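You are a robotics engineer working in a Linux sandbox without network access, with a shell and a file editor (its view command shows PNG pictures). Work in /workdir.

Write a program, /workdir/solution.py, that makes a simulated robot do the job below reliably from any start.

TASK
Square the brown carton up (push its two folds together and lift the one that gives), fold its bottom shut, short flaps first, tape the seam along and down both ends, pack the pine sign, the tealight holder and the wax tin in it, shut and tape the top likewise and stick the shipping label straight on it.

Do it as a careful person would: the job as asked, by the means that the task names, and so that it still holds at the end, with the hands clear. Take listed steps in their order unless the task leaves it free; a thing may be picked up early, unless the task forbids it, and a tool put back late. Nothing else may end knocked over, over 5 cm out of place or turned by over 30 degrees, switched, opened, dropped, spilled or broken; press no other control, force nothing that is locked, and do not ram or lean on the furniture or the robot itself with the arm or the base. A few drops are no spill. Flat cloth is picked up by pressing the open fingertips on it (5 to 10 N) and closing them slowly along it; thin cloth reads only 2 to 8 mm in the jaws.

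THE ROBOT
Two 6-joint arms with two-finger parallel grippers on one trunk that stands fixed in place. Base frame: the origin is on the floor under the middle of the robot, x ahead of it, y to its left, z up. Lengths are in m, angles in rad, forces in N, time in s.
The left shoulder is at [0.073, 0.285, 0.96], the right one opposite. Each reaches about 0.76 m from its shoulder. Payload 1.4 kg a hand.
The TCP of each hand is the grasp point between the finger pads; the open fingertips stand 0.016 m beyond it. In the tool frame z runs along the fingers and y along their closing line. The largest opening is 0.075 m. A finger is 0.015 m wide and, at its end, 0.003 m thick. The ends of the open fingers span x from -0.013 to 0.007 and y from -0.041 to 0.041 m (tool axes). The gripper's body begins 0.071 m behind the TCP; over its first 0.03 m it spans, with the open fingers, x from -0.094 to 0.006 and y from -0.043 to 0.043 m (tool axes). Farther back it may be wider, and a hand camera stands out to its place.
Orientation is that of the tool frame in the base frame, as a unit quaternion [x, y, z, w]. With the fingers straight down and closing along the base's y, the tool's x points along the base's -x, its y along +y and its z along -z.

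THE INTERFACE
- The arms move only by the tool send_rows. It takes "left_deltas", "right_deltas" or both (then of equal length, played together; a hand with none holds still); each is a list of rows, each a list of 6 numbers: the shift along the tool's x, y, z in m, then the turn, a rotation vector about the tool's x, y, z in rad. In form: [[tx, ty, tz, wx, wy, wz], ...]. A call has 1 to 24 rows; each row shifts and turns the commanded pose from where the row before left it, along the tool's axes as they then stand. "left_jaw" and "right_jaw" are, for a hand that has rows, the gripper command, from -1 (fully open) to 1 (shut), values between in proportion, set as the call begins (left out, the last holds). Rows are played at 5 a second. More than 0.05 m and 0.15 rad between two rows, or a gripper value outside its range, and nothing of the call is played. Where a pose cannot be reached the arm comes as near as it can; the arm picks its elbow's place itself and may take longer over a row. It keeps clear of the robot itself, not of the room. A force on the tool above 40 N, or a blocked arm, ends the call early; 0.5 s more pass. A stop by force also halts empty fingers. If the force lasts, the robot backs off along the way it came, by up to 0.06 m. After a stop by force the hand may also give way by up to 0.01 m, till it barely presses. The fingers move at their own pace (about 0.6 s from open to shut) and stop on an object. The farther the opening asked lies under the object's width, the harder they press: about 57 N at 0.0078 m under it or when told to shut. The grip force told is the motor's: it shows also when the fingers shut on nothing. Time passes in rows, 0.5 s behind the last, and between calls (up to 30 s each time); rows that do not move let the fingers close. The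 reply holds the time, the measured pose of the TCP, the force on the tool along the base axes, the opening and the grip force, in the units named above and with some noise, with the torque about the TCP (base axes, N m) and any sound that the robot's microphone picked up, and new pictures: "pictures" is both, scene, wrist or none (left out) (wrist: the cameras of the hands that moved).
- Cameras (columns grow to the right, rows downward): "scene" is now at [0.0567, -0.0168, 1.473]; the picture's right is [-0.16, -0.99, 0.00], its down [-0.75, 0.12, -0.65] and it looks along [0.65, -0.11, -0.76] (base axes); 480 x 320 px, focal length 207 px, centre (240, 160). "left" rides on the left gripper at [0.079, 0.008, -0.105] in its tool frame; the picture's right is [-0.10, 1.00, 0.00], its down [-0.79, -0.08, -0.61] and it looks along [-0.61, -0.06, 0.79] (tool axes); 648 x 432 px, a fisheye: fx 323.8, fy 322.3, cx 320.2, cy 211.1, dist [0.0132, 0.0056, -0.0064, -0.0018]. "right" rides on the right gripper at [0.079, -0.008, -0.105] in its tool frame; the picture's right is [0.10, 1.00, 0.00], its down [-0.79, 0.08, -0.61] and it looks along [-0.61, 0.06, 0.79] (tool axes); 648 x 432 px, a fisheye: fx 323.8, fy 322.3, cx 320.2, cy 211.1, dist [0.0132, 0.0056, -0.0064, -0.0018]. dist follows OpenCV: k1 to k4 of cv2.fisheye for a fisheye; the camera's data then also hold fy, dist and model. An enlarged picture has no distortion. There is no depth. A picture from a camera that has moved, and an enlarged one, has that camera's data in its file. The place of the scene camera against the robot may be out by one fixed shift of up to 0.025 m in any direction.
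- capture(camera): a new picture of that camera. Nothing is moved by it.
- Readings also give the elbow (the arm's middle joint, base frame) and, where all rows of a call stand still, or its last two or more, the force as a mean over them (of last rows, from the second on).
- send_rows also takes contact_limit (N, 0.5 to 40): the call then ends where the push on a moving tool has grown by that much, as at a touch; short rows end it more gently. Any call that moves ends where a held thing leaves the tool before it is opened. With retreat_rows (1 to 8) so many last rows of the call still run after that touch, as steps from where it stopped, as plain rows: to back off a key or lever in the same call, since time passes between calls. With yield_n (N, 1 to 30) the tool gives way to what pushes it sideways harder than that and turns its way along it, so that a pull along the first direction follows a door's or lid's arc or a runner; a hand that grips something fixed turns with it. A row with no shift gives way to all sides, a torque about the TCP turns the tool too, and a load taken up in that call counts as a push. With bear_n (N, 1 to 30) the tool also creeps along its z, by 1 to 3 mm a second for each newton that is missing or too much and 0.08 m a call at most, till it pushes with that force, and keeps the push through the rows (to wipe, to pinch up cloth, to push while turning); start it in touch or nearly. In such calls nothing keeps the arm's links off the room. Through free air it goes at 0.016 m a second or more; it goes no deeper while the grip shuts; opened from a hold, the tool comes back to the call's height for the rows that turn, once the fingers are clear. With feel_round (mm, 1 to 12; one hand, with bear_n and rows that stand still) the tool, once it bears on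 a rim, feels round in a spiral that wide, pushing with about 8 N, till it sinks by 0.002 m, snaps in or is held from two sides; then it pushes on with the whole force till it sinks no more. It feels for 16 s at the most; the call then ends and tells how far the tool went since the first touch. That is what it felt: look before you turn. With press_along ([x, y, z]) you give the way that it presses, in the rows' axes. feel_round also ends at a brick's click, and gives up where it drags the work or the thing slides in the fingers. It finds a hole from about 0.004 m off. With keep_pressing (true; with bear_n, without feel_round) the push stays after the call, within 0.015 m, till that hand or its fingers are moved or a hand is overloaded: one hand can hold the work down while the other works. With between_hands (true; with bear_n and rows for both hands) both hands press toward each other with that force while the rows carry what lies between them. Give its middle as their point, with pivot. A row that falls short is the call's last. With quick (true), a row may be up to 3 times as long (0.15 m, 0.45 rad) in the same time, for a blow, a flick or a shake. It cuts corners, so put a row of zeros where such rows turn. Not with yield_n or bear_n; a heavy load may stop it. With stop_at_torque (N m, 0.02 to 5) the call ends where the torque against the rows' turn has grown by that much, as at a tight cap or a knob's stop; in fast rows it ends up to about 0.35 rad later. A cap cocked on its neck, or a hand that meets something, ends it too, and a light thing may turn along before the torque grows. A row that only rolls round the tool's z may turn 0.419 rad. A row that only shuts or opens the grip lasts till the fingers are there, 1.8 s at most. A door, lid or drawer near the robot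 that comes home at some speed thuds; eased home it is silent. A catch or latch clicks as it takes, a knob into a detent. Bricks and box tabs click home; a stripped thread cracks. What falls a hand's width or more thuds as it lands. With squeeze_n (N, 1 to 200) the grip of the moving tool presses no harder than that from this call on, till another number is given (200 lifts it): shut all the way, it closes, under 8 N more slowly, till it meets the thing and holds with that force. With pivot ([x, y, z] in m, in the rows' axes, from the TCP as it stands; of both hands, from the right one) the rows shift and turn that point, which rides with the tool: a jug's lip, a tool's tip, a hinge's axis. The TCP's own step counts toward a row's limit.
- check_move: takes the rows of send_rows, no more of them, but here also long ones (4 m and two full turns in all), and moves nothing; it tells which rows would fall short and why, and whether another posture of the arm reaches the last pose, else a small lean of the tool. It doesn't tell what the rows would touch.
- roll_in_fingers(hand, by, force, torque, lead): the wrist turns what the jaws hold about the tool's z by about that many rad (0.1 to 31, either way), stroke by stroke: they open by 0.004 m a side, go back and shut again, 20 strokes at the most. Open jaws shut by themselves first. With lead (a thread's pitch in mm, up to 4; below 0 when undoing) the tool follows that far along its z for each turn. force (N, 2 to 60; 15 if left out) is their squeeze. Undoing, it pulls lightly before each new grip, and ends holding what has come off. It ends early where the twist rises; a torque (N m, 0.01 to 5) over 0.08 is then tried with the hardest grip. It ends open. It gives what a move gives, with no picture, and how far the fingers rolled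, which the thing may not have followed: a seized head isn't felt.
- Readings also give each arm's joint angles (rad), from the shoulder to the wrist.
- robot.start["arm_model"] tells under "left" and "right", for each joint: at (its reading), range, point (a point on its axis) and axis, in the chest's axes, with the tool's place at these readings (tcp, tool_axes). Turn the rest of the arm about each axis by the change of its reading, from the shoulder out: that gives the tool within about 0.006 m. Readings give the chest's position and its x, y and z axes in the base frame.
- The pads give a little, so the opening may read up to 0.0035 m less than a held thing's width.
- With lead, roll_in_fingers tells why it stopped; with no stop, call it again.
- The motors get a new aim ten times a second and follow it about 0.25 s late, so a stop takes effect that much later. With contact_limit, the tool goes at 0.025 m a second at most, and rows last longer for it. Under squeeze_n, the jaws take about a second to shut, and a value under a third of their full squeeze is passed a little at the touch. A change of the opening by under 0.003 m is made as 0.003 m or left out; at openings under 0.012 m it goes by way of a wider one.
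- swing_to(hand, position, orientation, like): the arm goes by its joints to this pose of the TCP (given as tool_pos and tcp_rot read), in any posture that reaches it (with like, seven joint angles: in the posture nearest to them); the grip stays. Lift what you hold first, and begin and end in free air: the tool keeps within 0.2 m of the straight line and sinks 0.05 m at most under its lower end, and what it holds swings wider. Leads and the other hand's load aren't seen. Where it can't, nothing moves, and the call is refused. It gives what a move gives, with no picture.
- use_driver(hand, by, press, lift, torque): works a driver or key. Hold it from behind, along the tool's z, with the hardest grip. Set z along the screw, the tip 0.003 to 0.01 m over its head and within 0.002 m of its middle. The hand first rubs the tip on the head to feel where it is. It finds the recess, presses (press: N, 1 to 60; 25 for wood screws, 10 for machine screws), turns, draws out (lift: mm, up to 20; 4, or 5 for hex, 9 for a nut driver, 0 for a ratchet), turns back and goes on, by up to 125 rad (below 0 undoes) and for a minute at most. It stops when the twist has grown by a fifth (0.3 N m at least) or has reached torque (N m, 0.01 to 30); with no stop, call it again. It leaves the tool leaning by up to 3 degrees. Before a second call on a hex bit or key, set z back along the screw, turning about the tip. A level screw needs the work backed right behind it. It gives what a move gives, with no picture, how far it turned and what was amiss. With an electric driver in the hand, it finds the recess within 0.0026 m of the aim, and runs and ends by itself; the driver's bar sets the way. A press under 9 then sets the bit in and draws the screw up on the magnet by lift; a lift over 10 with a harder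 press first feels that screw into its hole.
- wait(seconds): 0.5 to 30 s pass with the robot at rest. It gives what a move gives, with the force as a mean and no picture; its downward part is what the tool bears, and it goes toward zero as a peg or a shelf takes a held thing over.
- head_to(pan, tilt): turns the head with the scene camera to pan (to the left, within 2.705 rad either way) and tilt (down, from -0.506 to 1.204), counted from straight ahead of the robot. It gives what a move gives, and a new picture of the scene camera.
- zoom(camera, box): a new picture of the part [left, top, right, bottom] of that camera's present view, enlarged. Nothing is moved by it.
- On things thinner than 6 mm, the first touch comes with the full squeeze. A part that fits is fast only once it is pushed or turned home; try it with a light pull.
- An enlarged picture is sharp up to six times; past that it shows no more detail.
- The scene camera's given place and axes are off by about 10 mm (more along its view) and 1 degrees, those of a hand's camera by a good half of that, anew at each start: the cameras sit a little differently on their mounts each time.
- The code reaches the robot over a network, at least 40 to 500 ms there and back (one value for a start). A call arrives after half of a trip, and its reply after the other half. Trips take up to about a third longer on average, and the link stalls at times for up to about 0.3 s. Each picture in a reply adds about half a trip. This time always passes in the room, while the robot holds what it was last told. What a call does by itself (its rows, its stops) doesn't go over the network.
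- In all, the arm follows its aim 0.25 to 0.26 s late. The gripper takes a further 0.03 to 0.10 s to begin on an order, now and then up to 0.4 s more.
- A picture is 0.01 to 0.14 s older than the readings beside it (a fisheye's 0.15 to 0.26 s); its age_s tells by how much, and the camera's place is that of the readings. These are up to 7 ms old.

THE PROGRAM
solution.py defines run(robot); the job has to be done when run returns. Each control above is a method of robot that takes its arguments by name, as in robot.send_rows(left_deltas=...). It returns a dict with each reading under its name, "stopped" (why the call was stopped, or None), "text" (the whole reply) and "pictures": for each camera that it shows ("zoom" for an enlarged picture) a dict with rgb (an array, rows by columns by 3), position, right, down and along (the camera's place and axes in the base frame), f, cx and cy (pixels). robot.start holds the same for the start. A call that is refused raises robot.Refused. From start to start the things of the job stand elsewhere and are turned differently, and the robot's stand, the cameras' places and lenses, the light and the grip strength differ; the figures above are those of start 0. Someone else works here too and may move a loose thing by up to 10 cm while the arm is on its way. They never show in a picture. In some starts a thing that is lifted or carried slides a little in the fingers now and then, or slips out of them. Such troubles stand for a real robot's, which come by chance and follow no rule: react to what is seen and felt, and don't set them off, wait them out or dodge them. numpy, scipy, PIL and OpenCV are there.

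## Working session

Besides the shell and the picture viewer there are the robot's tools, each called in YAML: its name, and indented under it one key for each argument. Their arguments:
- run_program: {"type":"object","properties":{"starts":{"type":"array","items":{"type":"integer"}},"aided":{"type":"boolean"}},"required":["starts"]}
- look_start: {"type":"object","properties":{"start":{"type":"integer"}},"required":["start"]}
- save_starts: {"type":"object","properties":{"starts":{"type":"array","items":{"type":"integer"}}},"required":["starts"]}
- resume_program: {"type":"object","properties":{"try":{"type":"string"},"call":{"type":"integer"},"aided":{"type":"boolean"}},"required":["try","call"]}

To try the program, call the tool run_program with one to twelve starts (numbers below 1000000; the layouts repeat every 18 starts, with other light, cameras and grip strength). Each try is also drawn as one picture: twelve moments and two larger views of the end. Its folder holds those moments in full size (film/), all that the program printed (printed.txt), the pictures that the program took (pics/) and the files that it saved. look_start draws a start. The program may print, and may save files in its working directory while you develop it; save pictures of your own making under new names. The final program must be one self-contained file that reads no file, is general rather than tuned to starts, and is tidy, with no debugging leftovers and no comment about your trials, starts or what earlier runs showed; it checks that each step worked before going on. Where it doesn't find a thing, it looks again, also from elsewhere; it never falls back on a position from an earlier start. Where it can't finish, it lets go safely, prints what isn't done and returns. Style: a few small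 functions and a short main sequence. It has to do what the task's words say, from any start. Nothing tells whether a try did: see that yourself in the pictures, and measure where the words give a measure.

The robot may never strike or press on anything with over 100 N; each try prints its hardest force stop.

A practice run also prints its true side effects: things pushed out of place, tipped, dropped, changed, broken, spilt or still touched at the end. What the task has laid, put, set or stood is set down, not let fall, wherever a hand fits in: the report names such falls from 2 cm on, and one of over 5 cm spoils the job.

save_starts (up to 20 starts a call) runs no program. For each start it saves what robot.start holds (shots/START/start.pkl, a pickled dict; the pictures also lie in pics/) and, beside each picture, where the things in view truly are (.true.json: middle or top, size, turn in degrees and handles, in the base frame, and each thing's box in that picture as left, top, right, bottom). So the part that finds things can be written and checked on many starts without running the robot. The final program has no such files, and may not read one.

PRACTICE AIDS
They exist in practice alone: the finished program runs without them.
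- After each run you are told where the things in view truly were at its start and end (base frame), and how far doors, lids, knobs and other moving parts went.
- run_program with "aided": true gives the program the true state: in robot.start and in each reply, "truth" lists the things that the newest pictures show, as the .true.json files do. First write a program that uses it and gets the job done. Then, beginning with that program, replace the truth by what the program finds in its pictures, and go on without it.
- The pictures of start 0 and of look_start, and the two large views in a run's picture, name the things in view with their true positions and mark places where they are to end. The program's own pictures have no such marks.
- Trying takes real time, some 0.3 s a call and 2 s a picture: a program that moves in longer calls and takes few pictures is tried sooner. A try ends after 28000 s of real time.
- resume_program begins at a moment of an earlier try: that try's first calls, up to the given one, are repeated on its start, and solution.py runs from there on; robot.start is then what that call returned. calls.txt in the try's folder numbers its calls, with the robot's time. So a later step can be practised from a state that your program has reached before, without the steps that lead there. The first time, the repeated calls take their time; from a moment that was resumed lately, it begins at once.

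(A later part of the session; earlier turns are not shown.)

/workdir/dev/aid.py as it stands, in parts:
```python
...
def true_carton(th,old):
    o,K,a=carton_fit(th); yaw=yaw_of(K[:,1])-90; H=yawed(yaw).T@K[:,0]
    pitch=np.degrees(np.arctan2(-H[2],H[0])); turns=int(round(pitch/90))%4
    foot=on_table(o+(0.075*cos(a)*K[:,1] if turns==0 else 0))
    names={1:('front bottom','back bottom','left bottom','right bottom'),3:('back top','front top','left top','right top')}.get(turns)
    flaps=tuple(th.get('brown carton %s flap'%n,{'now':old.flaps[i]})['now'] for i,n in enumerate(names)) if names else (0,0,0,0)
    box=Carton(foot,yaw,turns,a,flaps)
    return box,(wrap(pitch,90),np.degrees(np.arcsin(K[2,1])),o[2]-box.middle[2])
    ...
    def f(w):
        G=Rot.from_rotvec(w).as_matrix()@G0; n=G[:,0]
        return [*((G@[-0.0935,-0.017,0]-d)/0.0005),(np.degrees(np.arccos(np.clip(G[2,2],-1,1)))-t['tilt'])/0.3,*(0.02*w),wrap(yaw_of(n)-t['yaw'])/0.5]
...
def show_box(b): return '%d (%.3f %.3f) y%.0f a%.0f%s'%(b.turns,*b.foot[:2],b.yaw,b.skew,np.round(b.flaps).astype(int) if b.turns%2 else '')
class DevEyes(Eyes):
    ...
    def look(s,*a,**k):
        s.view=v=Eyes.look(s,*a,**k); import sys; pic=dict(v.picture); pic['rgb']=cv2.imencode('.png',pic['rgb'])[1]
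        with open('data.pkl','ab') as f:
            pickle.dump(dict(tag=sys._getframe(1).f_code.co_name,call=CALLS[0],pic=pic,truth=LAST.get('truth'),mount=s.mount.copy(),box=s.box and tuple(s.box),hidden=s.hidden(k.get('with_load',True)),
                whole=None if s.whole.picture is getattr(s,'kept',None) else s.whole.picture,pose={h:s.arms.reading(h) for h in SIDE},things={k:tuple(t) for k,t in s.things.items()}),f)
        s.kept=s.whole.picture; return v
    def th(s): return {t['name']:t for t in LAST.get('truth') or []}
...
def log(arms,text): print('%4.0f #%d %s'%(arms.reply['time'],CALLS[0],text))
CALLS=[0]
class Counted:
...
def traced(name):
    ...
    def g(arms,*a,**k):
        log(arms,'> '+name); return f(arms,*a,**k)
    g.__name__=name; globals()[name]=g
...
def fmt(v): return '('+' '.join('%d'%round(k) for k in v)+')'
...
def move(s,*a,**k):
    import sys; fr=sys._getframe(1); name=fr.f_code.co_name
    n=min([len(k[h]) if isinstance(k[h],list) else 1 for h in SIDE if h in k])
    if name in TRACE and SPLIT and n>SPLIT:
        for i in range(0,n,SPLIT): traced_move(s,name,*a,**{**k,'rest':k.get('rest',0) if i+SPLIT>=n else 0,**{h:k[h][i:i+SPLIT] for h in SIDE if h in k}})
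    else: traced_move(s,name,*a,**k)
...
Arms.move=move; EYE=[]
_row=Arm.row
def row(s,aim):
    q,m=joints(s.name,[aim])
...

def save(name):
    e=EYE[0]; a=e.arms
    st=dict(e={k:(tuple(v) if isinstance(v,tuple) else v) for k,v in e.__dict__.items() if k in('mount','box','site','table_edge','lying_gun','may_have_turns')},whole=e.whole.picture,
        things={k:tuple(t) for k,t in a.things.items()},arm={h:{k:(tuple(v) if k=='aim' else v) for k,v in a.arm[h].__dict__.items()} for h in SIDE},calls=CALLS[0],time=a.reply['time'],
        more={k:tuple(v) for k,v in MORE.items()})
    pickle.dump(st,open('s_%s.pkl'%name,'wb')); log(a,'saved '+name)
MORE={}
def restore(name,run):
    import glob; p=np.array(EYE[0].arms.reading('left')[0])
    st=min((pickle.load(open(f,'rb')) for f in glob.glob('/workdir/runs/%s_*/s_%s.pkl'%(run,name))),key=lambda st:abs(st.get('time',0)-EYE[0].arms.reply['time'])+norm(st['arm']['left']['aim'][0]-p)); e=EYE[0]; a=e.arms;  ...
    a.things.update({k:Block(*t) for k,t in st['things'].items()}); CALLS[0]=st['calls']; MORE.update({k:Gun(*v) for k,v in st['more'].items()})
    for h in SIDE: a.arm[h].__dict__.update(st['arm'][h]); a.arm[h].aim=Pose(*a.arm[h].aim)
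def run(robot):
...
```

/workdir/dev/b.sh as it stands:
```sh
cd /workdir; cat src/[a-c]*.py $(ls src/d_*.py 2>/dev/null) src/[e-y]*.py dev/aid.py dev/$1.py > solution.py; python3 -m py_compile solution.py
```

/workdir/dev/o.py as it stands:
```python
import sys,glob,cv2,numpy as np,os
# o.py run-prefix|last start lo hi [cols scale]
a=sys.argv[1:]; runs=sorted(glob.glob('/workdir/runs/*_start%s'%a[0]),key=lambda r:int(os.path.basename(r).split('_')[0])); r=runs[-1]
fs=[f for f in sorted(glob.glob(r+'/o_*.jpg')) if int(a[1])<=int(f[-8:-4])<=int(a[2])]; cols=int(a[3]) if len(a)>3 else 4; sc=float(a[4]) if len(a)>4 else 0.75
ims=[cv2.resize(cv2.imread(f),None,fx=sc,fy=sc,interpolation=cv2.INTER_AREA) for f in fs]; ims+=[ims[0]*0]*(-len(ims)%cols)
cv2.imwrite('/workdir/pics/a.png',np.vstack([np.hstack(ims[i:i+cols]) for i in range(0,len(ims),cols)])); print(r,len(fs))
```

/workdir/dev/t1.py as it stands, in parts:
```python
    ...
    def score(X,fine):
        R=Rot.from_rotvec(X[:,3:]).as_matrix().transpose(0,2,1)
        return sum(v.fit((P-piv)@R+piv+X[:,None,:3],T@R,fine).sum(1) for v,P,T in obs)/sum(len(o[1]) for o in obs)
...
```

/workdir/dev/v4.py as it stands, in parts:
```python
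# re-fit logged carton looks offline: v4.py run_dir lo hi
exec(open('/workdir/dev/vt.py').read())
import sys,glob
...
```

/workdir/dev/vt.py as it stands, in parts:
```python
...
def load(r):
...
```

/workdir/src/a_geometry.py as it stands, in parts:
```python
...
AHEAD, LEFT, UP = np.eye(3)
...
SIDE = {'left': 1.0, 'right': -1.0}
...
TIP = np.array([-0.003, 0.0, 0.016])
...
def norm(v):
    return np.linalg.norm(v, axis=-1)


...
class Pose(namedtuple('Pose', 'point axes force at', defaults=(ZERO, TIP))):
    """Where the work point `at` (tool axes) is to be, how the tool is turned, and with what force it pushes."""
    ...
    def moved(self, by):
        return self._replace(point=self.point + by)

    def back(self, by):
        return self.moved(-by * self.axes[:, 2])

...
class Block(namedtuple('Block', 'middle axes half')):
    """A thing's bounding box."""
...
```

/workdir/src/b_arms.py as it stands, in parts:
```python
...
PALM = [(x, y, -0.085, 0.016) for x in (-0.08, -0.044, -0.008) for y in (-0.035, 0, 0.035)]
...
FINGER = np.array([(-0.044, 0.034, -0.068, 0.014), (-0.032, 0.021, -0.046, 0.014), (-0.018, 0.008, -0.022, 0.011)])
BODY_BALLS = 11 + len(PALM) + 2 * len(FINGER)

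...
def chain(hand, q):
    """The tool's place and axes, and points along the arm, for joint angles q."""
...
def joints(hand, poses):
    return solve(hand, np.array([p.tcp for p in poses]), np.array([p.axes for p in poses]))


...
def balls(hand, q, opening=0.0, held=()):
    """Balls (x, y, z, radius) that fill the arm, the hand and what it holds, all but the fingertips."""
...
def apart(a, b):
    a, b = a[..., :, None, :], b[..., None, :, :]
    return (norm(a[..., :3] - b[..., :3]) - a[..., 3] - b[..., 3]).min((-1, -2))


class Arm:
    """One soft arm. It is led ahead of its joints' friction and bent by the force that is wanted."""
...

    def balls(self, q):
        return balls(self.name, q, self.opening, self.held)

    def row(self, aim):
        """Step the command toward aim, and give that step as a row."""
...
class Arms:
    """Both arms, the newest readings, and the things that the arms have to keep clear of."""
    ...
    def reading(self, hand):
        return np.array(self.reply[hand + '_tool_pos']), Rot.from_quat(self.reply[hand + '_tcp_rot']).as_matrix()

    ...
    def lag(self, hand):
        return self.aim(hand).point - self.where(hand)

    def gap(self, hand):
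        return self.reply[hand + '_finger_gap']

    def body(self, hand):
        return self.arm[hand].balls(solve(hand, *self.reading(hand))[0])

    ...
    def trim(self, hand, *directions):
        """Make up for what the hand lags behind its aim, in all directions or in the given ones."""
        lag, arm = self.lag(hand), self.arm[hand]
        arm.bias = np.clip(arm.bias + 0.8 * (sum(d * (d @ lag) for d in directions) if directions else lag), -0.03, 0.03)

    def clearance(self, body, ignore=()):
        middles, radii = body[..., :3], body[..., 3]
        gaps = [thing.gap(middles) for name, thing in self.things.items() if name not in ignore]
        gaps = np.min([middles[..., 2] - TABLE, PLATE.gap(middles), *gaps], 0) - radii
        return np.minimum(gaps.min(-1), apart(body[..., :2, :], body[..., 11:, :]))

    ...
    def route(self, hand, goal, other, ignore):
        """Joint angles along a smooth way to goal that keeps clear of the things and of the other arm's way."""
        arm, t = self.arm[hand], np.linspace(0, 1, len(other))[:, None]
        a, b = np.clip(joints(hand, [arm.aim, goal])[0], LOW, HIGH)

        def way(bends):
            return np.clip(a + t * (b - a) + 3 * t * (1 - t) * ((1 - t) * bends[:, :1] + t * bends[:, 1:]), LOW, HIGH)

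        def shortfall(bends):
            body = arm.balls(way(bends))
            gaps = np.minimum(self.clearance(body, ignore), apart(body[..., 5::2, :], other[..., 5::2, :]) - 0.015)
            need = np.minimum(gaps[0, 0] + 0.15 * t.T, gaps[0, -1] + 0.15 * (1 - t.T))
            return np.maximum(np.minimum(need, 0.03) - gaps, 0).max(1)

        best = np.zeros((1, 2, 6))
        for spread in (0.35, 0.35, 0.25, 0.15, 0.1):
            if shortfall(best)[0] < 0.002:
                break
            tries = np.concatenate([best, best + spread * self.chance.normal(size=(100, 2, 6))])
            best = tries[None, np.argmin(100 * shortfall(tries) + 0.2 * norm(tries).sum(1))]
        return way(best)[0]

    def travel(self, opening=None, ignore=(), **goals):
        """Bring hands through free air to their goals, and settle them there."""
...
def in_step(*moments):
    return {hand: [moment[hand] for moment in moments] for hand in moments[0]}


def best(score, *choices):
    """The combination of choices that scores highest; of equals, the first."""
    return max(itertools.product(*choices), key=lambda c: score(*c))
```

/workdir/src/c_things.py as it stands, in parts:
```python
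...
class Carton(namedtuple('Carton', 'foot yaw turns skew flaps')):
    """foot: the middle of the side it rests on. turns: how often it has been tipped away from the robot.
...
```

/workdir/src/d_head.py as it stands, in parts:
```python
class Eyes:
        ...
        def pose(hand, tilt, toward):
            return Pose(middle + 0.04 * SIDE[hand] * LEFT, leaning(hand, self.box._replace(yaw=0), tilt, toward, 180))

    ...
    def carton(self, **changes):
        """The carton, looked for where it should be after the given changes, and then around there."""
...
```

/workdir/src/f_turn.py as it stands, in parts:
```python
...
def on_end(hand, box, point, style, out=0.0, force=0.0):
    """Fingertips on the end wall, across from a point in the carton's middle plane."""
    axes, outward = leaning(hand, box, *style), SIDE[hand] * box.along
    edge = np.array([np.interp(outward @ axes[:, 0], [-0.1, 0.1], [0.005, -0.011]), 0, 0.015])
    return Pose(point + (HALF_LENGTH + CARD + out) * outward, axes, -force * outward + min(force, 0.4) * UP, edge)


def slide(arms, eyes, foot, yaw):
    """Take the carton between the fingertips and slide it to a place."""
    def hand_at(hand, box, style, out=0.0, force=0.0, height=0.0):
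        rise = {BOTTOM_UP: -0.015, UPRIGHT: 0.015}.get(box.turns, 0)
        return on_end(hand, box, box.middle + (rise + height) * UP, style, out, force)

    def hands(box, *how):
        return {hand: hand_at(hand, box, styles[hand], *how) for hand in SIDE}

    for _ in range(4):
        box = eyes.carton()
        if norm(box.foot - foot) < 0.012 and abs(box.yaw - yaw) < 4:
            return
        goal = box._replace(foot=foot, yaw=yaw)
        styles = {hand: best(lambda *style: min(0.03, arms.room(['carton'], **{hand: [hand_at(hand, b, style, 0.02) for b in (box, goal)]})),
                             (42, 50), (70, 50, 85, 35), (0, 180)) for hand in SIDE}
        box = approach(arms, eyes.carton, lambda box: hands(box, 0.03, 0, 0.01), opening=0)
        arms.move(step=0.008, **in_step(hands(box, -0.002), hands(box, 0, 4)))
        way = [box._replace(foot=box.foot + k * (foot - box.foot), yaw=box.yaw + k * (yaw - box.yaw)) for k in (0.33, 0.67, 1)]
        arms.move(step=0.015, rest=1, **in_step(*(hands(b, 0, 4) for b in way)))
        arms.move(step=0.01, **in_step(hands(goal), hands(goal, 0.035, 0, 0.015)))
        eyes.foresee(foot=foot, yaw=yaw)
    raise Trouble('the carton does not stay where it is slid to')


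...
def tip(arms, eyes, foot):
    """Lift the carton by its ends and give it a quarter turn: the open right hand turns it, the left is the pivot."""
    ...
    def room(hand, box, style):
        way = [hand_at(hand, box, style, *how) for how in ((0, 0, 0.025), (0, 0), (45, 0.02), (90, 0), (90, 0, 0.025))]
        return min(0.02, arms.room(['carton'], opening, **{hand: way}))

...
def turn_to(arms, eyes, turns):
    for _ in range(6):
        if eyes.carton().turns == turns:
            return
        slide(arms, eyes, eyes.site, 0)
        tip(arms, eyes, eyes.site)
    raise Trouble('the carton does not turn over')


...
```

View /workdir/pics/a.png

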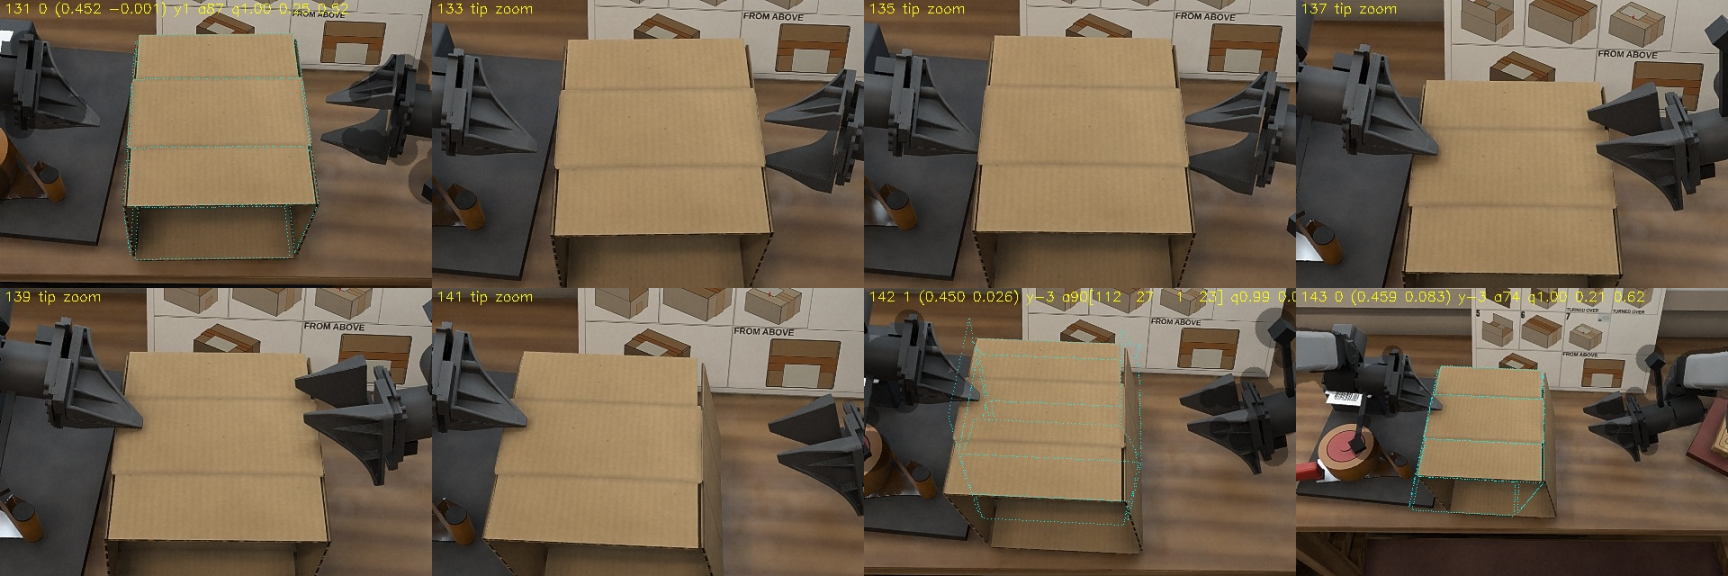

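```bash
cd /workdir && python3 - <<'E'
p='dev/aid.py'; s=open(p).read()
s=s.replace("log(arms,'> '+name); return f(arms,*a,**k)","log(arms,'> '+name); save(); return f(arms,*a,**k)")
s=s.replace("def save(name):\n    e=EYE[0]; a=e.arms\n","def save(name=None):\n    e=EYE[0]; a=e.arms\n")
s=s.replace("""pickle.dump(st,open('s_%s.pkl'%name,'wb')); log(a,'saved '+name)""","""pickle.dump(st,open('s_%d.pkl'%CALLS[0],'wb'))
    if name: log(a,'saved '+name)""")
s=s.replace("def restore(name,run):","def restore(run):").replace("'/workdir/runs/%s_*/s_%s.pkl'%(run,name)","'/workdir/runs/%s_*/s_*.pkl'%run")
s=s.replace("""    for h in SIDE: a.arm[h].__dict__.update""","""    if abs(st['time']-a.reply['time'])>0.6: print('RESTORE MISMATCH',st['time'],a.reply['time'])
    for h in SIDE: a.arm[h].__dict__.update""")
open(p,'w').write(s)
p='src/f_turn.py'; s=open(p).read()
s=s.replace("def slide(arms, eyes, foot, yaw):","def slide(arms, eyes, foot, yaw, near=0.015, straight=4):")
s=s.replace("if norm(box.foot - foot) < 0.012 and abs(box.yaw - yaw) < 4:","if norm(box.foot - foot) < near and abs(box.yaw - yaw) < straight:")
s=s.replace("""        arms.move(step=0.015, rest=1, **in_step(*(hands(b, 0, 4) for b in way)))
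""","""        arms.move(step=0.015, rest=1, **in_step(*(hands(b, 0, 6) for b in way)))
        for hand in SIDE:
            arms.trim(hand, goal.across)
        arms.move(rest=1, **hands(goal, 0, 6))
""").replace("hands(box, -0.002), hands(box, 0, 4)","hands(box, -0.002), hands(box, 0, 6)")
s=s.replace("slide(arms, eyes, eyes.site, 0)","slide(arms, eyes, eyes.site, 0, 0.03, 8)")
open(p,'w').write(s)
E
cat > dev/m2.py <<'E'
def main(arms,eyes):
    restore('077'); slide(arms,eyes,eyes.site,0,0.03,8); save('t')
    for tl,tr,sl,sr,F in (((16,45,180),(18,30,180),0,0,12),((12,45,180),(12,30,180),0,0,12),((16,45,0),(18,30,0),0,0,12),((16,45,180),(18,30,180),0,0,18)):
        box=eyes.carton(); S=dict(left=tl,right=tr)
        def hands(lift=0,out=0,force=0): return {h:on_end(h,box,box.middle+(0.03+lift)*UP,S[h],out,force) for h in SIDE}
        def say(t):
            eyes.look(box.middle,0.19); b,off=true_carton(eyes.th(),box); log(arms,t+' '.join(' %s%sF%s'%(h[0],fmt(1000*arms.lag(h)),fmt(arms.reply[h+'_force'])) for h in SIDE)+' '+show_box(b)+' OFF %.0f %.0f %.3f'%off)
        print(S,F,[round(arms.room(['carton'],**{h:[p]}),3) for h,p in hands().items()])
        arms.travel(**hands(0,0.03),opening=dict(left=0,right=0.056)); arms.move(step=0.008,rest=1,**hands(0,0.012))
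        arms.move(step=0.006,rest=2,**in_step(hands(0,-0.004),hands(0,0,F))); say('sq')
        arms.move(step=0.008,rest=1,**hands(0.025,0,F)); say('up')
        arms.move(step=0.008,rest=1,**hands(0,0,F)); say('dn')
        arms.move(step=0.008,**in_step(hands(),hands(0,0.03)))
E
sh dev/b.sh m2
```

```text
(no output)
```

resume_program:
  try: "077_start4"
  call: 116
  aided: true

```text
start 4: the program ran to its end; ended at 274 s after 7 calls; force stops 0; side effects: order carton back is still touched; order carton left is still touched; order carton back top is still touched; picture: runs/078_start4/film.png
truly, at the start (base frame, m): pine sign middle [0.517, -0.491, 0.764], turned -33.0 degrees; brown carton inside top [0.453, -0.12, 0.818], turned -94.0 degrees; tealight holder middle [0.49, -0.618, 0.775], turned -39.0 degrees; wax tin middle [0.409, -0.562, 0.769], turned -35.0 degrees; shipping label middle [0.588, 0.34, 0.83], turned -95.0 degrees; brown carton left bottom flap middle [0.415, -0.087, 0.748], turned to 0.0 degrees (shut 90.0, open 0.0); brown carton front bottom flap middle [0.409, -0.117, 0.742], turned to 0.0 degrees (shut 90.0, open 0.0); brown carton left wall middle [0.499, -0.093, 0.748], turned to 2.0 degrees (shut 90.0, open 0.0); brown carton back bottom flap middle [0.399, -0.266, 0.751], turned to 0.0 degrees (shut 90.0, open 0.0); red work board middle [0.477, -0.548, 0.747], turned -35.0 degrees; brown carton right bottom flap middle [0.4, -0.297, 0.744], turned to -0.0 degrees (shut 90.0, open 0.0); brown carton left top flap middle [0.584, -0.099, 0.748], turned to 0.0 degrees (shut 90.0, open 0.0); brown carton back wall middle [0.487, -0.272, 0.751], turned to 178.0 degrees (shut 90.0, open 0.0); red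 tape gun middle [0.504, 0.207, 0.784], turned -5.0 degrees; black work board middle [0.516, 0.274, 0.747], turned -95.0 degrees
truly, at the end (base frame, m): brown carton middle [0.455, -0.087, 0.779], turned -109.0 degrees; pine sign middle [0.517, -0.491, 0.764], turned -33.0 degrees; brown carton inside top [0.404, -0.099, 0.851], turned -109.0 degrees; tealight holder middle [0.49, -0.618, 0.775], turned -39.0 degrees; wax tin middle [0.409, -0.562, 0.769], turned -35.0 degrees; shipping label middle [0.588, 0.34, 0.83], turned -95.0 degrees; brown carton left wall middle [0.464, -0.061, 0.847], turned to 41.9 degrees (shut 90.0, open 0.0); brown carton right top flap middle [0.482, -0.275, 0.768], turned to -0.0 degrees (shut 90.0, open 0.0); brown carton back top flap middle [0.494, -0.25, 0.836], turned to 0.1 degrees (shut 90.0, open 0.0); brown carton back wall middle [0.41, -0.221, 0.836], turned to 138.1 degrees (shut 90.0, open 0.0); brown carton right wall middle [0.401, -0.248, 0.769], turned to 41.9 degrees (shut 90.0, open 0.0); brown carton left bottom flap middle [0.384, -0.034, 0.847], turned to 0.3 degrees (shut 90.0, open 0.0); brown carton left top flap middle [0.545, -0.088, 0.846], turned to 0.7 degrees (shut 90.0, open 0.0); brown carton front bottom flap middle [0.371, -0.059, 0.779], turned to 0.1 degrees (shut 90.0, open 0.0); brown carton right bottom flap middle [0.321, -0.221, 0.768], turned to 0.0 degrees (shut 90.0, open 0.0); brown carton back bottom flap middle [0.326, -0.193, 0.836], turned to 0.0 degrees (shut 90.0, open 0.0)
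truly, parts that move: brown carton left bottom flap turns from 90 (shut) to 0 (open) degrees: 0 at the start, 0 to 2.3 on the way, 0.3 at the end; brown carton front bottom flap turns from 90 (shut) to 0 (open) degrees: 0 at the start, -1.3 to 0.2 on the way, 0.1 at the end; brown carton left wall turns from 90 (shut) to 0 (open) degrees: 2 at the start, 2 to 135 on the way, 41.9 at the end; brown carton back bottom flap turns from 90 (shut) to 0 (open) degrees: 0 at the start, 0 to 0 on the way, 0 at the end; brown carton right bottom flap turns from 90 (shut) to 0 (open) degrees: -0 at the start, -0 to -0 on the way, 0 at the end; brown carton left top flap turns from 90 (shut) to 0 (open) degrees: 0 at the start, 0 to 0.7 on the way, 0.7 at the end; brown carton back wall turns from 90 (shut) to 0 (open) degrees: 178 at the start, 45 to 178 on the way, 138.1 at the end; brown carton back top flap turns from 90 (shut) to 0 (open) degrees: 0 at the start, 0 to 0.1 on the way, 0.1 at the end
 259 #116 > slide
 259 #117 BOX 0 (0.451 -0.147) y-6 a90
 269 #121 BOX 0 (0.418 -0.140) y0 a98 TRUE 0 (0.449 -0.103) y-18 a42 OFF -0 21 Q 1.00 -0.01 0.34
 269 #122 BOX 0 (0.468 -0.108) y-28 a43 TRUE 0 (0.449 -0.104) y-18 a42 OFF -0 21 Q 0.95 0.07 0.29
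 269 #122 TROUBLE the carton is not found
```

View /workdir/runs/078_start4/film.png

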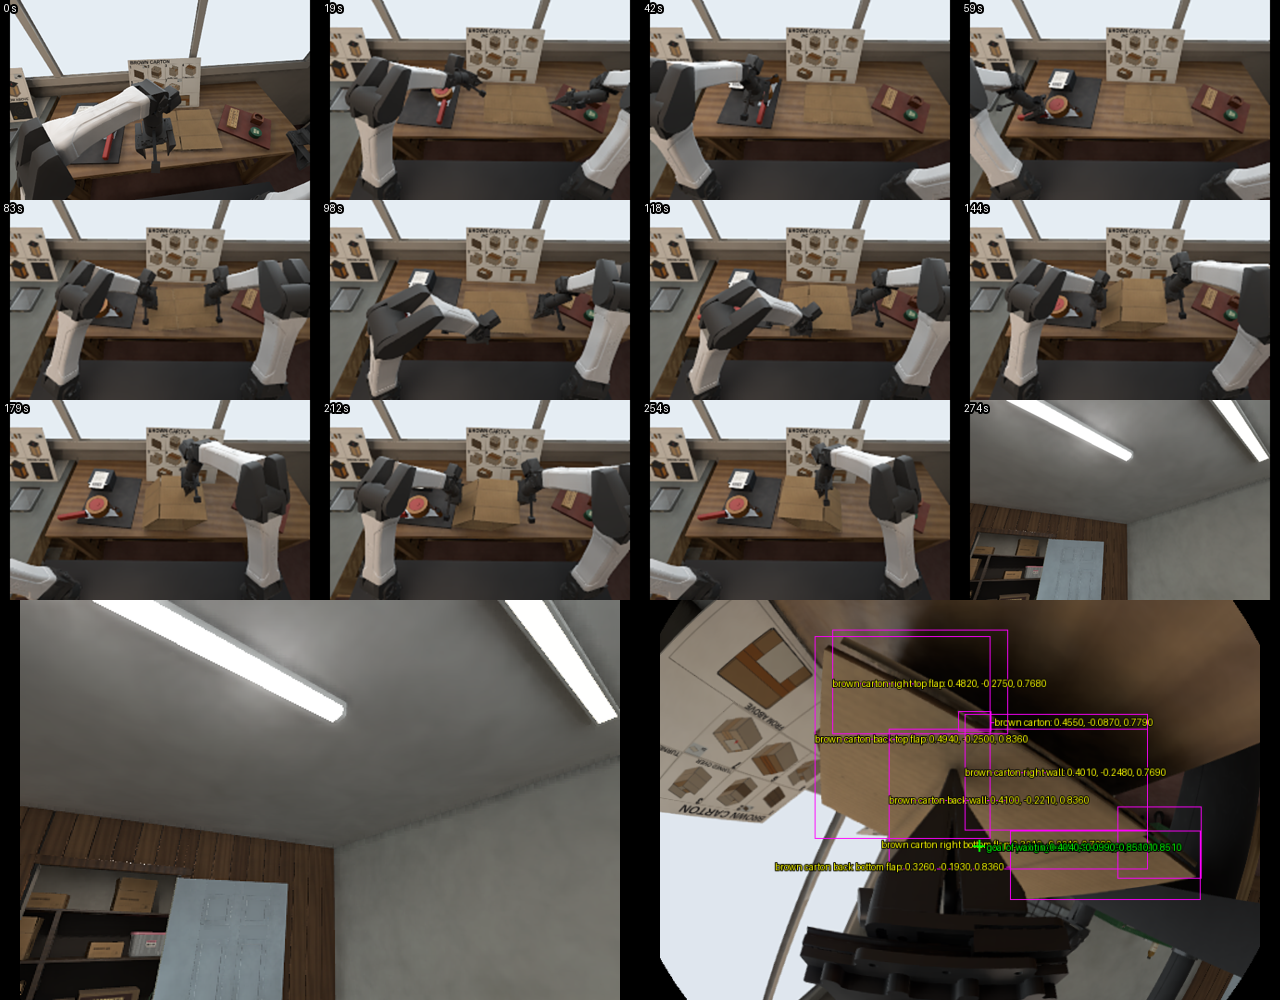

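```bash
cd /workdir && cat runs/078_start4/calls.txt | tail; ls runs/078_start4 runs/078_start4/film; python3 dev/o.py 4 100 143 4 0.9
```

```text
114 253.9 s send_rows
115 258.7 s send_rows
116 259.1 s zoom
117 259.6 s zoom
118 260.2 s zoom
119 266.3 s send_rows
120 268.9 s send_rows
121 269.2 s zoom
122 269.9 s zoom
123 274.2 s head_to
runs/078_start4:
calls.txt
data.pkl
film
film.png
o_0117.jpg
o_0118.jpg
o_0121.jpg
o_0122.jpg
pics
printed.txt
s_116.pkl
solution.py

runs/078_start4/film:
00_0s.png
01_19s.png
02_42s.png
03_59s.png
04_83s.png
05_98s.png
06_118s.png
07_144s.png
08_179s.png
09_212s.png
10_254s.png
11_274s.png
/workdir/runs/078_start4 4
```

```bash
cd /workdir && cat > dev/r1.py <<'E'
exec(open('/workdir/dev/vt.py').read())
st=pickle.load(open('runs/078_start4/s_116.pkl','rb'))
class R: start={h+k:v for h in SIDE for k,v in (('_tool_pos',Pose(*st['arm'][h]['aim']).tcp),('_tcp_rot',Rot.from_matrix(st['arm'][h]['aim'][1]).as_quat()))}
box=Carton(*st['e']['box']); goal=box._replace(foot=st['e']['site'],yaw=0)
for seed in range(4):
    arms=Arms(R); arms.things.update({k:Block(*t) for k,t in st['things'].items()}); arms.chance=np.random.default_rng(seed)
    for h in SIDE: arms.arm[h].opening=0
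    at=lambda h,b,s,o: on_end(h,b,b.middle+0.01*UP,s,o)
    S={h:best(lambda *s:min(0.03,arms.room(['carton'],**{h:[at(h,b,s,0.02) for b in (box,goal)]})),(42,50),(70,50,85,35),(0,180)) for h in SIDE}
    other=np.repeat(arms.body('left')[None],17,0); t0=time.process_time(); q=arms.route('right',at('right',box,S['right'],0.03),other,()); t0=time.process_time()-t0
    tcp,axes,_=chain('right',q); print(S,'%.2f'%t0,np.round(1000*arms.things['carton'].gap(tcp+axes@TIP)).astype(int),np.round(1000*arms.clearance(arms.arm['right'].balls(q))).astype(int))
print(q[0],q[-1])
E
python3 dev/r1.py
```

```text
{'left': (50, 85, 0), 'right': (42, 70, 0)} 0.06 [49 48 47 45 40 34 26 17  7 19 37 50 59 62 59 51 35] [77 77 76 73 69 63 55 46 37 32 38 48 57 62 62 55 42]
{'left': (50, 85, 0), 'right': (42, 70, 0)} 0.05 [49 49 48 45 42 42 48 57 67 76 83 87 86 81 70 55 35] [77 77 76 74 71 69 69 70 72 75 76 77 73 69 63 56 42]
{'left': (50, 85, 0), 'right': (42, 70, 0)} 0.05 [49 32 24 20 20 22 25 30 35 40 44 44 41 36 34 37 35] [77 58 48 43 42 44 48 54 60 66 70 70 66 58 48 43 42]
{'left': (50, 85, 0), 'right': (42, 70, 0)} 0.04 [49 48 47 51 65 77 85 89 88 84 78 70 61 52 44 38 35] [77 76 74 79 86 94 99 99 96 89 80 70 59 51 46 42 42]
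[0.259 0.553 1.181 1.246 0.032 0.364] [-0.285  0.419  2.091  0.497  0.883 -1.853]
```

```bash
cd /workdir && python3 - <<'E'
p='src/b_arms.py'; s=open(p).read()
s=s.replace('''    def balls(self, q):
        return balls(self.name, q, self.opening, self.held)
''','''    def balls(self, q):
        tips = [(-0.003, k * self.opening / 2, 0.008, 0.01) for k in (-1, 1)]
        return balls(self.name, q, self.opening, [*tips, *self.held])
''')
s=s.replace("BODY_BALLS = 11 + len(PALM) + 2 * len(FINGER)","BODY_BALLS = 11 + len(PALM) + 2 * len(FINGER) + 2")
old=s[s.index("        best = np.zeros((1, 2, 6))"):s.index("        return way(best)[0]")]
new='''        raised = np.array([joints(hand, [pose.back(0.02).moved(by * UP) for pose in (arm.aim, goal)])[0] for by in (0.05, 0.12)])
        tries = np.concatenate([np.zeros((1, 2, 6)), raised - [(2 * a + b) / 3, (a + 2 * b) / 3]])
        for spread in (0.35, 0.35, 0.25, 0.25, 0.15, 0.15, 0.1, 0.1):
            best = tries[None, np.argmin(100 * shortfall(tries) + 0.2 * norm(tries).sum(1))]
            if shortfall(best)[0] < 0.002:
                break
            tries = np.concatenate([best, best + spread * self.chance.normal(size=(100, 2, 6))])
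'''
s=s.replace(old,new)
s=s.replace("np.minimum(gaps[0, 0] + 0.15 * t.T, gaps[0, -1] + 0.15 * (1 - t.T))","np.minimum(gaps[0, 0] + 0.12 * t.T, gaps[0, -1] + 0.12 * (1 - t.T))")
open(p,'w').write(s)
p='src/d_head.py'; s=open(p).read()
print(s[:600])
p='dev/aid.py'; s=open(p).read()
s=s.replace("_row=Arm.row\n","""_route=Arms.route
def route(s,hand,goal,other,ignore):
    q=_route(s,hand,goal,other,ignore); b=s.arm[hand].balls(q); g=np.minimum(s.clearance(b,ignore),apart(b,other))
    if g.min()<min(0.012,g[0]-0.004,g[-1]-0.004): print('     #%d ROUTE'%CALLS[0],hand,np.round(1000*g[::2]).astype(int))
    return q
Arms.route=route
_row=Arm.row
""")
open(p,'w').write(s)
E
python3 dev/r1.py; sh dev/b.sh m2
```

```text
class Eyes:
    """The head camera, and what is known of the things on the table."""

    def __init__(self, robot, arms):
        self.robot, self.arms, self.things = robot, arms, arms.things
        self.mount, self.whole, self.box, self.site, self.table_edge = np.zeros(6), None, None, None, None
        self.lying_gun, self.may_have_turns = None, {LYING}

    def hidden(self, with_load=True):
        return np.vstack([self.arms.body(hand)[:None if with_load else BODY_BALLS] for hand in SIDE])

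    def overview(self):
        self.whole = View(self.robot.head_to(pan=0, tilt=1.0)['pictures'][
{'left': (50, 85, 0), 'right': (42, 70, 0)} 0.01 [ 49  72  89  99 105 105 101  93  81  66  52  41  36  38  39  38  35] [ 47  70  87  97 102 103  99  90  78  64  50  39  33  34  35  34  31]
{'left': (50, 85, 0), 'right': (42, 70, 0)} 0.00 [ 49  72  89  99 105 105 101  93  81  66  52  41  36  38  39  38  35] [ 47  70  87  97 102 103  99  90  78  64  50  39  33  34  35  34  31]
{'left': (50, 85, 0), 'right': (42, 70, 0)} 0.00 [ 49  72  89  99 105 105 101  93  81  66  52  41  36  38  39  38  35] [ 47  70  87  97 102 103  99  90  78  64  50  39  33  34  35  34  31]
{'left': (50, 85, 0), 'right': (42, 70, 0)} 0.00 [ 49  72  89  99 105 105 101  93  81  66  52  41  36  38  39  38  35] [ 47  70  87  97 102 103  99  90  78  64  50  39  33  34  35  34  31]
[0.259 0.553 1.181 1.246 0.032 0.364] [-0.285  0.419  2.091  0.497  0.883 -1.853]
```

resume_program:
  try: "077_start4"
  call: 116
  aided: true

```text
start 4: the program ran to its end; ended at 366 s after 54 calls; force stops 0; side effects: none; picture: runs/079_start4/film.png
truly, at the start (base frame, m): pine sign middle [0.517, -0.491, 0.764], turned -33.0 degrees; brown carton inside top [0.453, -0.12, 0.818], turned -94.0 degrees; tealight holder middle [0.49, -0.618, 0.775], turned -39.0 degrees; wax tin middle [0.409, -0.562, 0.769], turned -35.0 degrees; shipping label middle [0.588, 0.34, 0.83], turned -95.0 degrees; brown carton left bottom flap middle [0.415, -0.087, 0.748], turned to 0.0 degrees (shut 90.0, open 0.0); brown carton front bottom flap middle [0.409, -0.117, 0.742], turned to 0.0 degrees (shut 90.0, open 0.0); brown carton left wall middle [0.499, -0.093, 0.748], turned to 2.0 degrees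 (shut 90.0, open 0.0); brown carton back bottom flap middle [0.399, -0.266, 0.751], turned to 0.0 degrees (shut 90.0, open 0.0); red work board middle [0.477, -0.548, 0.747], turned -35.0 degrees; brown carton right bottom flap middle [0.4, -0.297, 0.744], turned to -0.0 degrees (shut 90.0, open 0.0); brown carton left top flap middle [0.584, -0.099, 0.748], turned to 0.0 degrees (shut 90.0, open 0.0); brown carton back wall middle [0.487, -0.272, 0.751], turned to 178.0 degrees (shut 90.0, open 0.0); red tape gun middle [0.504, 0.207, 0.784], turned -5.0 degrees; black work board middle [0.516, 0.274, 0.747], turned -95.0 degrees
truly, at the end (base frame, m): shipping label middle [0.588, 0.34, 0.83], turned -95.0 degrees; brown carton right wall middle [0.452, -0.105, 0.819], turned to 89.3 degrees (shut 90.0, open 0.0); brown carton left wall middle [0.433, 0.108, 0.819], turned to 89.3 degrees (shut 90.0, open 0.0); brown carton right bottom flap middle [0.368, -0.113, 0.818], turned to 0.0 degrees (shut 90.0, open 0.0); brown carton left top flap middle [0.518, 0.115, 0.819], turned to 0.7 degrees (shut 90.0, open 0.0); brown carton right top flap middle [0.537, -0.098, 0.818], turned to -0.0 degrees (shut 90.0, open 0.0); brown carton left bottom flap middle [0.349, 0.1, 0.819], turned to 0.3 degrees (shut 90.0, open 0.0); brown carton back wall middle [0.443, 0.0, 0.895], turned to 90.7 degrees (shut 90.0, open 0.0); black work board middle [0.516, 0.274, 0.747], turned -95.0 degrees; brown carton back bottom flap middle [0.354, -0.008, 0.895], turned to 0.0 degrees (shut 90.0, open 0.0); brown carton back top flap middle [0.531, 0.008, 0.895], turned to 0.1 degrees (shut 90.0, open 0.0); brown carton front bottom flap middle [0.354, -0.006, 0.742], turned to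 0.7 degrees (shut 90.0, open 0.0); red tape gun middle [0.415, 0.378, 0.784], turned -88.0 degrees; label feeder middle [0.614, 0.337, 0.792], turned -95.0 degrees; carton leaflet middle [0.745, -0.124, 0.873], turned -92.0 degrees
truly, parts that move: brown carton left bottom flap turns from 90 (shut) to 0 (open) degrees: 0 at the start, 0 to 0.3 on the way, 0.3 at the end; brown carton front bottom flap turns from 90 (shut) to 0 (open) degrees: 0 at the start, 0 to 0.7 on the way, 0.7 at the end; brown carton left wall turns from 90 (shut) to 0 (open) degrees: 2 at the start, 2 to 92.3 on the way, 89.3 at the end; brown carton back bottom flap turns from 90 (shut) to 0 (open) degrees: 0 at the start, 0 to 0 on the way, 0 at the end; brown carton right bottom flap turns from 90 (shut) to 0 (open) degrees: -0 at the start, -0 to -0 on the way, 0 at the end; brown carton left top flap turns from 90 (shut) to 0 (open) degrees: 0 at the start, 0 to 0.7 on the way, 0.7 at the end; brown carton back wall turns from 90 (shut) to 0 (open) degrees: 178 at the start, 87.8 to 178 on the way, 90.7 at the end; brown carton back top flap turns from 90 (shut) to 0 (open) degrees: 0 at the start, 0 to 0.1 on the way, 0.1 at the end
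 259 #116 > slide
 259 #117 BOX 0 (0.451 -0.148) y-6 a90
 279 #126 BOX 0 (0.445 -0.011) y3 a88
 279 #126 saved t
{'left': (16, 45, 180), 'right': (18, 30, 180)} 12 [np.float64(-0.03), np.float64(0.037)]
 292 #132 sq l(2 2 -2)F(-2 6 -1)  r(1 -4 -1)F(-4 -5 1) 0 (0.439 -0.007) y3 a90 OFF -0 -0 0.001
 294 #134 up l(4 2 8)F(3 6 -7)  r(3 -4 10)F(6 -5 -7) 0 (0.436 -0.006) y3 a90 OFF 2 -0 0.015
 296 #136 dn l(-1 2 -2)F(-5 9 4)  r(1 -4 -2)F(-3 -9 5) 0 (0.441 -0.007) y2 a91 OFF -1 -0 0.001
{'left': (12, 45, 180), 'right': (12, 30, 180)} 12 [np.float64(-0.027), np.float64(0.022)]
 309 #142 sq l(5 3 0)F(1 6 -1)  r(-2 -3 -2)F(-3 -5 0) 0 (0.441 -0.004) y4 a90 OFF -0 -0 0.001
 312 #144 up l(8 3 9)F(4 6 -8)  r(2 -3 9)F(6 -6 -7) 0 (0.437 -0.005) y4 a90 OFF 1 1 0.015
 314 #146 dn l(5 4 0)F(-5 10 4)  r(-2 -3 -3)F(-6 -8 5) 0 (0.441 -0.004) y4 a90 OFF -0 0 0.002
{'left': (16, 45, 0), 'right': (18, 30, 0)} 12 [np.float64(-0.027), np.float64(0.047)]
 331 #153 sq l(4 5 2)F(-2 7 -3)  r(1 -6 -2)F(-1 -9 0) 0 (0.443 -0.004) y4 a90 OFF -0 -0 0.000
 334 #155 up l(9 4 13)F(3 6 -7)  r(2 -6 3)F(5 -7 -7) 0 (0.439 -0.001) y5 a89 OFF 1 -1 0.016
 336 #157 dn l(8 5 3)F(-6 11 6)  r(1 -6 -3)F(-4 -11 4) 0 (0.441 -0.002) y5 a89 OFF -0 -0 0.001
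 339 #159 BOX 0 (0.446 -0.000) y5 a88
{'left': (16, 45, 180), 'right': (18, 30, 180)} 18 [np.float64(-0.04), np.float64(0.036)]
 354 #164 sq l(5 4 -3)F(1 12 -2)  r(0 -5 -4)F(-4 -14 2) 0 (0.441 0.002) y6 a90 OFF 0 0 0.001
 357 #166 up l(8 4 2)F(2 13 -7)  r(3 -4 8)F(7 -12 -8) 0 (0.436 -0.001) y6 a92 OFF 2 2 0.017
 359 #168 dn l(3 5 -8)F(-6 16 6)  r(1 -5 -3)F(-4 -15 4) 0 (0.441 -0.001) y5 a92 OFF -0 2 0.004
```

```bash
cd /workdir && cat > dev/m2.py <<'E'
TRACE={'tip'}; SHOW='zoom'; FORCES=True; SPLIT=1
_best=best
def best(score,*c):
    r=_best(score,*c); print('style',r,round(score(*r),3)); return r
def main(arms,eyes):
    restore('079'); eyes.may_have_turns={0,1}; tip(arms,eyes,eyes.site); eyes.carton()
E
sh dev/b.sh m2
```

```text
(no output)
```

resume_program:
  try: "079_start4"
  call: 126
  aided: true

```text
start 4: the program ran to its end; ended at 322 s after 34 calls; force stops 0; side effects: order carton right bottom is still touched; picture: runs/080_start4/film.png
truly, at the start (base frame, m): pine sign middle [0.517, -0.491, 0.764], turned -33.0 degrees; brown carton inside top [0.453, -0.12, 0.818], turned -94.0 degrees; tealight holder middle [0.49, -0.618, 0.775], turned -39.0 degrees; wax tin middle [0.409, -0.562, 0.769], turned -35.0 degrees; shipping label middle [0.588, 0.34, 0.83], turned -95.0 degrees; brown carton left bottom flap middle [0.415, -0.087, 0.748], turned to 0.0 degrees (shut 90.0, open 0.0); brown carton front bottom flap middle [0.409, -0.117, 0.742], turned to 0.0 degrees (shut 90.0, open 0.0); brown carton left wall middle [0.499, -0.093, 0.748], turned to 2.0 degrees (shut 90.0, open 0.0); brown carton back bottom flap middle [0.399, -0.266, 0.751], turned to 0.0 degrees (shut 90.0, open 0.0); red work board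 middle [0.477, -0.548, 0.747], turned -35.0 degrees; brown carton right bottom flap middle [0.4, -0.297, 0.744], turned to -0.0 degrees (shut 90.0, open 0.0); brown carton left top flap middle [0.584, -0.099, 0.748], turned to 0.0 degrees (shut 90.0, open 0.0); brown carton back wall middle [0.487, -0.272, 0.751], turned to 178.0 degrees (shut 90.0, open 0.0); red tape gun middle [0.504, 0.207, 0.784], turned -5.0 degrees; black work board middle [0.516, 0.274, 0.747], turned -95.0 degrees
truly, at the end (base frame, m): brown carton middle [0.415, -0.011, 0.814], turned -38.0 degrees; pine sign middle [0.517, -0.491, 0.764], turned -33.0 degrees; brown carton inside top [0.421, -0.003, 0.902], turned -38.0 degrees; shipping label middle [0.588, 0.34, 0.83], turned -95.0 degrees; brown carton right bottom flap middle [0.508, -0.12, 0.919], turned to 0.6 degrees (shut 90.0, open 0.0); brown carton left top flap middle [0.426, 0.12, 0.819], turned to -0.2 degrees (shut 90.0, open 0.0); brown carton back top flap middle [0.563, 0.067, 0.871], turned to 0.1 degrees (shut 90.0, open 0.0); brown carton right wall middle [0.551, -0.066, 0.868], turned to 62.8 degrees (shut 90.0, open 0.0); brown carton left wall middle [0.384, 0.067, 0.87], turned to 62.8 degrees (shut 90.0, open 0.0); brown carton front bottom flap middle [0.371, -0.067, 0.867], turned to 0.1 degrees (shut 90.0, open 0.0); brown carton back wall middle [0.519, 0.011, 0.924], turned to 117.2 degrees (shut 90.0, open 0.0); brown carton back bottom flap middle [0.475, -0.045, 0.977], turned to 0.0 degrees (shut 90.0, open 0.0); brown carton front top flap middle [0.46, 0.046, 0.762], turned to 2.7 degrees (shut 90.0, open 0.0); brown carton left bottom flap middle [0.341, 0.013, 0.92], turned to 0.3 degrees (shut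 90.0, open 0.0); black work board middle [0.516, 0.274, 0.747], turned -95.0 degrees; brown carton right top flap middle [0.593, -0.013, 0.818], turned to -0.0 degrees (shut 90.0, open 0.0)
truly, parts that move: brown carton left bottom flap turns from 90 (shut) to 0 (open) degrees: 0 at the start, 0 to 0.3 on the way, 0.3 at the end; brown carton front bottom flap turns from 90 (shut) to 0 (open) degrees: 0 at the start, 0 to 0.1 on the way, 0.1 at the end; brown carton left wall turns from 90 (shut) to 0 (open) degrees: 2 at the start, 2 to 91.2 on the way, 62.8 at the end; brown carton back bottom flap turns from 90 (shut) to 0 (open) degrees: 0 at the start, 0 to 0 on the way, 0 at the end; brown carton right bottom flap turns from 90 (shut) to 0 (open) degrees: -0 at the start, -0 to 0.6 on the way, 0.6 at the end; brown carton left top flap turns from 90 (shut) to 0 (open) degrees: 0 at the start, -0.2 to 0.7 on the way, -0.2 at the end; brown carton back wall turns from 90 (shut) to 0 (open) degrees: 178 at the start, 88.8 to 178 on the way, 117.2 at the end; brown carton back top flap turns from 90 (shut) to 0 (open) degrees: 0 at the start, 0 to 0.1 on the way, 0.1 at the end
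 279 #126 > tip
 279 #127 BOX 0 (0.445 -0.009) y2 a88
style (16, 80, -90) 0.02
style (18, 20, 180) 0.02
 291 #133  .tip L(2 0 -1)F(0 3 3) R(1 2 4)F(2 -2 4) T 0 (0.441 -0.010) y2 a89
 293 #135  .tip L(1 -3 -1)F(4 4 1) R(-2 3 0)F(1 -3 3) T 0 (0.443 -0.006) y3 a90
 296 #137  .tip L(-1 3 -6)F(-3 7 -2) R(2 -2 0)F(-1 -8 -1) T 0 (0.441 -0.009) y2 a91
 298 #139  .tip L(1 3 8)F(-1 7 -6) R(5 -2 6)F(3 -8 -6) T 0 (0.438 -0.007) y2 a90 OFF 1 -0 0.013
 299 #141  .tip L(3 4 8)F(-1 7 -7) R(-3 -2 1)F(0 -8 -5) T 0 (0.439 -0.004) y4 a88 OFF 15 -1 0.044
 301 #143  .tip L(3 4 7)F(-4 5 -4) R(-2 -2 8)F(1 -9 -5) T 0 (0.437 -0.006) y4 a89 OFF 30 1 0.066 ft1
 303 #145  .tip L(2 5 -2)F(-9 5 0) R(-2 -2 1)F(-7 -8 0) T 0 (0.443 -0.004) y4 a88 OFF 36 3 0.083
 305 #147  .tip L(2 5 -8)F(-10 5 1) R(0 -2 4)F(-9 -6 0) T 0 (0.448 -0.001) y3 a88 OFF 36 7 0.079 ft1
 307 #149  .tip L(1 5 -12)F(-7 6 2) R(3 -2 4)F(-9 -5 0) T 0 (0.464 0.044) y18 a55 OFF 28 -4 0.099 ft1
 309 #151  .tip L(11 24 -18)F(-1 1 4) R(11 -23 -1)F(-10 3 2) T 1 (0.479 0.008) y38 a47[0 0 0 0] OFF -42 5 0.009
 312 #153  .tip L(13 24 -17)F(0 1 4) R(10 -24 -3)F(-6 0 3) T 0 (0.444 0.046) y40 a41 OFF 40 5 0.070 ft3
 314 #155  .tip L(4 2 -7)F(1 -1 0) R(3 -6 0)F(2 1 -2) T 0 (0.448 0.040) y43 a49 OFF 38 5 0.067 ft2
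 316 #157  .tip L(-1 2 -7)F(-9 -4 2) R(1 -3 -3)F(-10 6 3) T 0 (0.440 0.022) y52 a63 OFF 37 0 0.059 ft3
 316 #158 BOX 1 (0.448 0.013) y3 a88[-12  -2   3  -1] TRUE 0 (0.440 0.022) y52 a63 OFF 37 0 Q 0.99 -0.01 0.37
 316 #159 BOX 0 (0.512 0.028) y-8 a74 TRUE 0 (0.440 0.022) y52 a63 OFF 37 0 Q 1.00 0.01 0.39
 316 #159 TROUBLE the carton is not found
```

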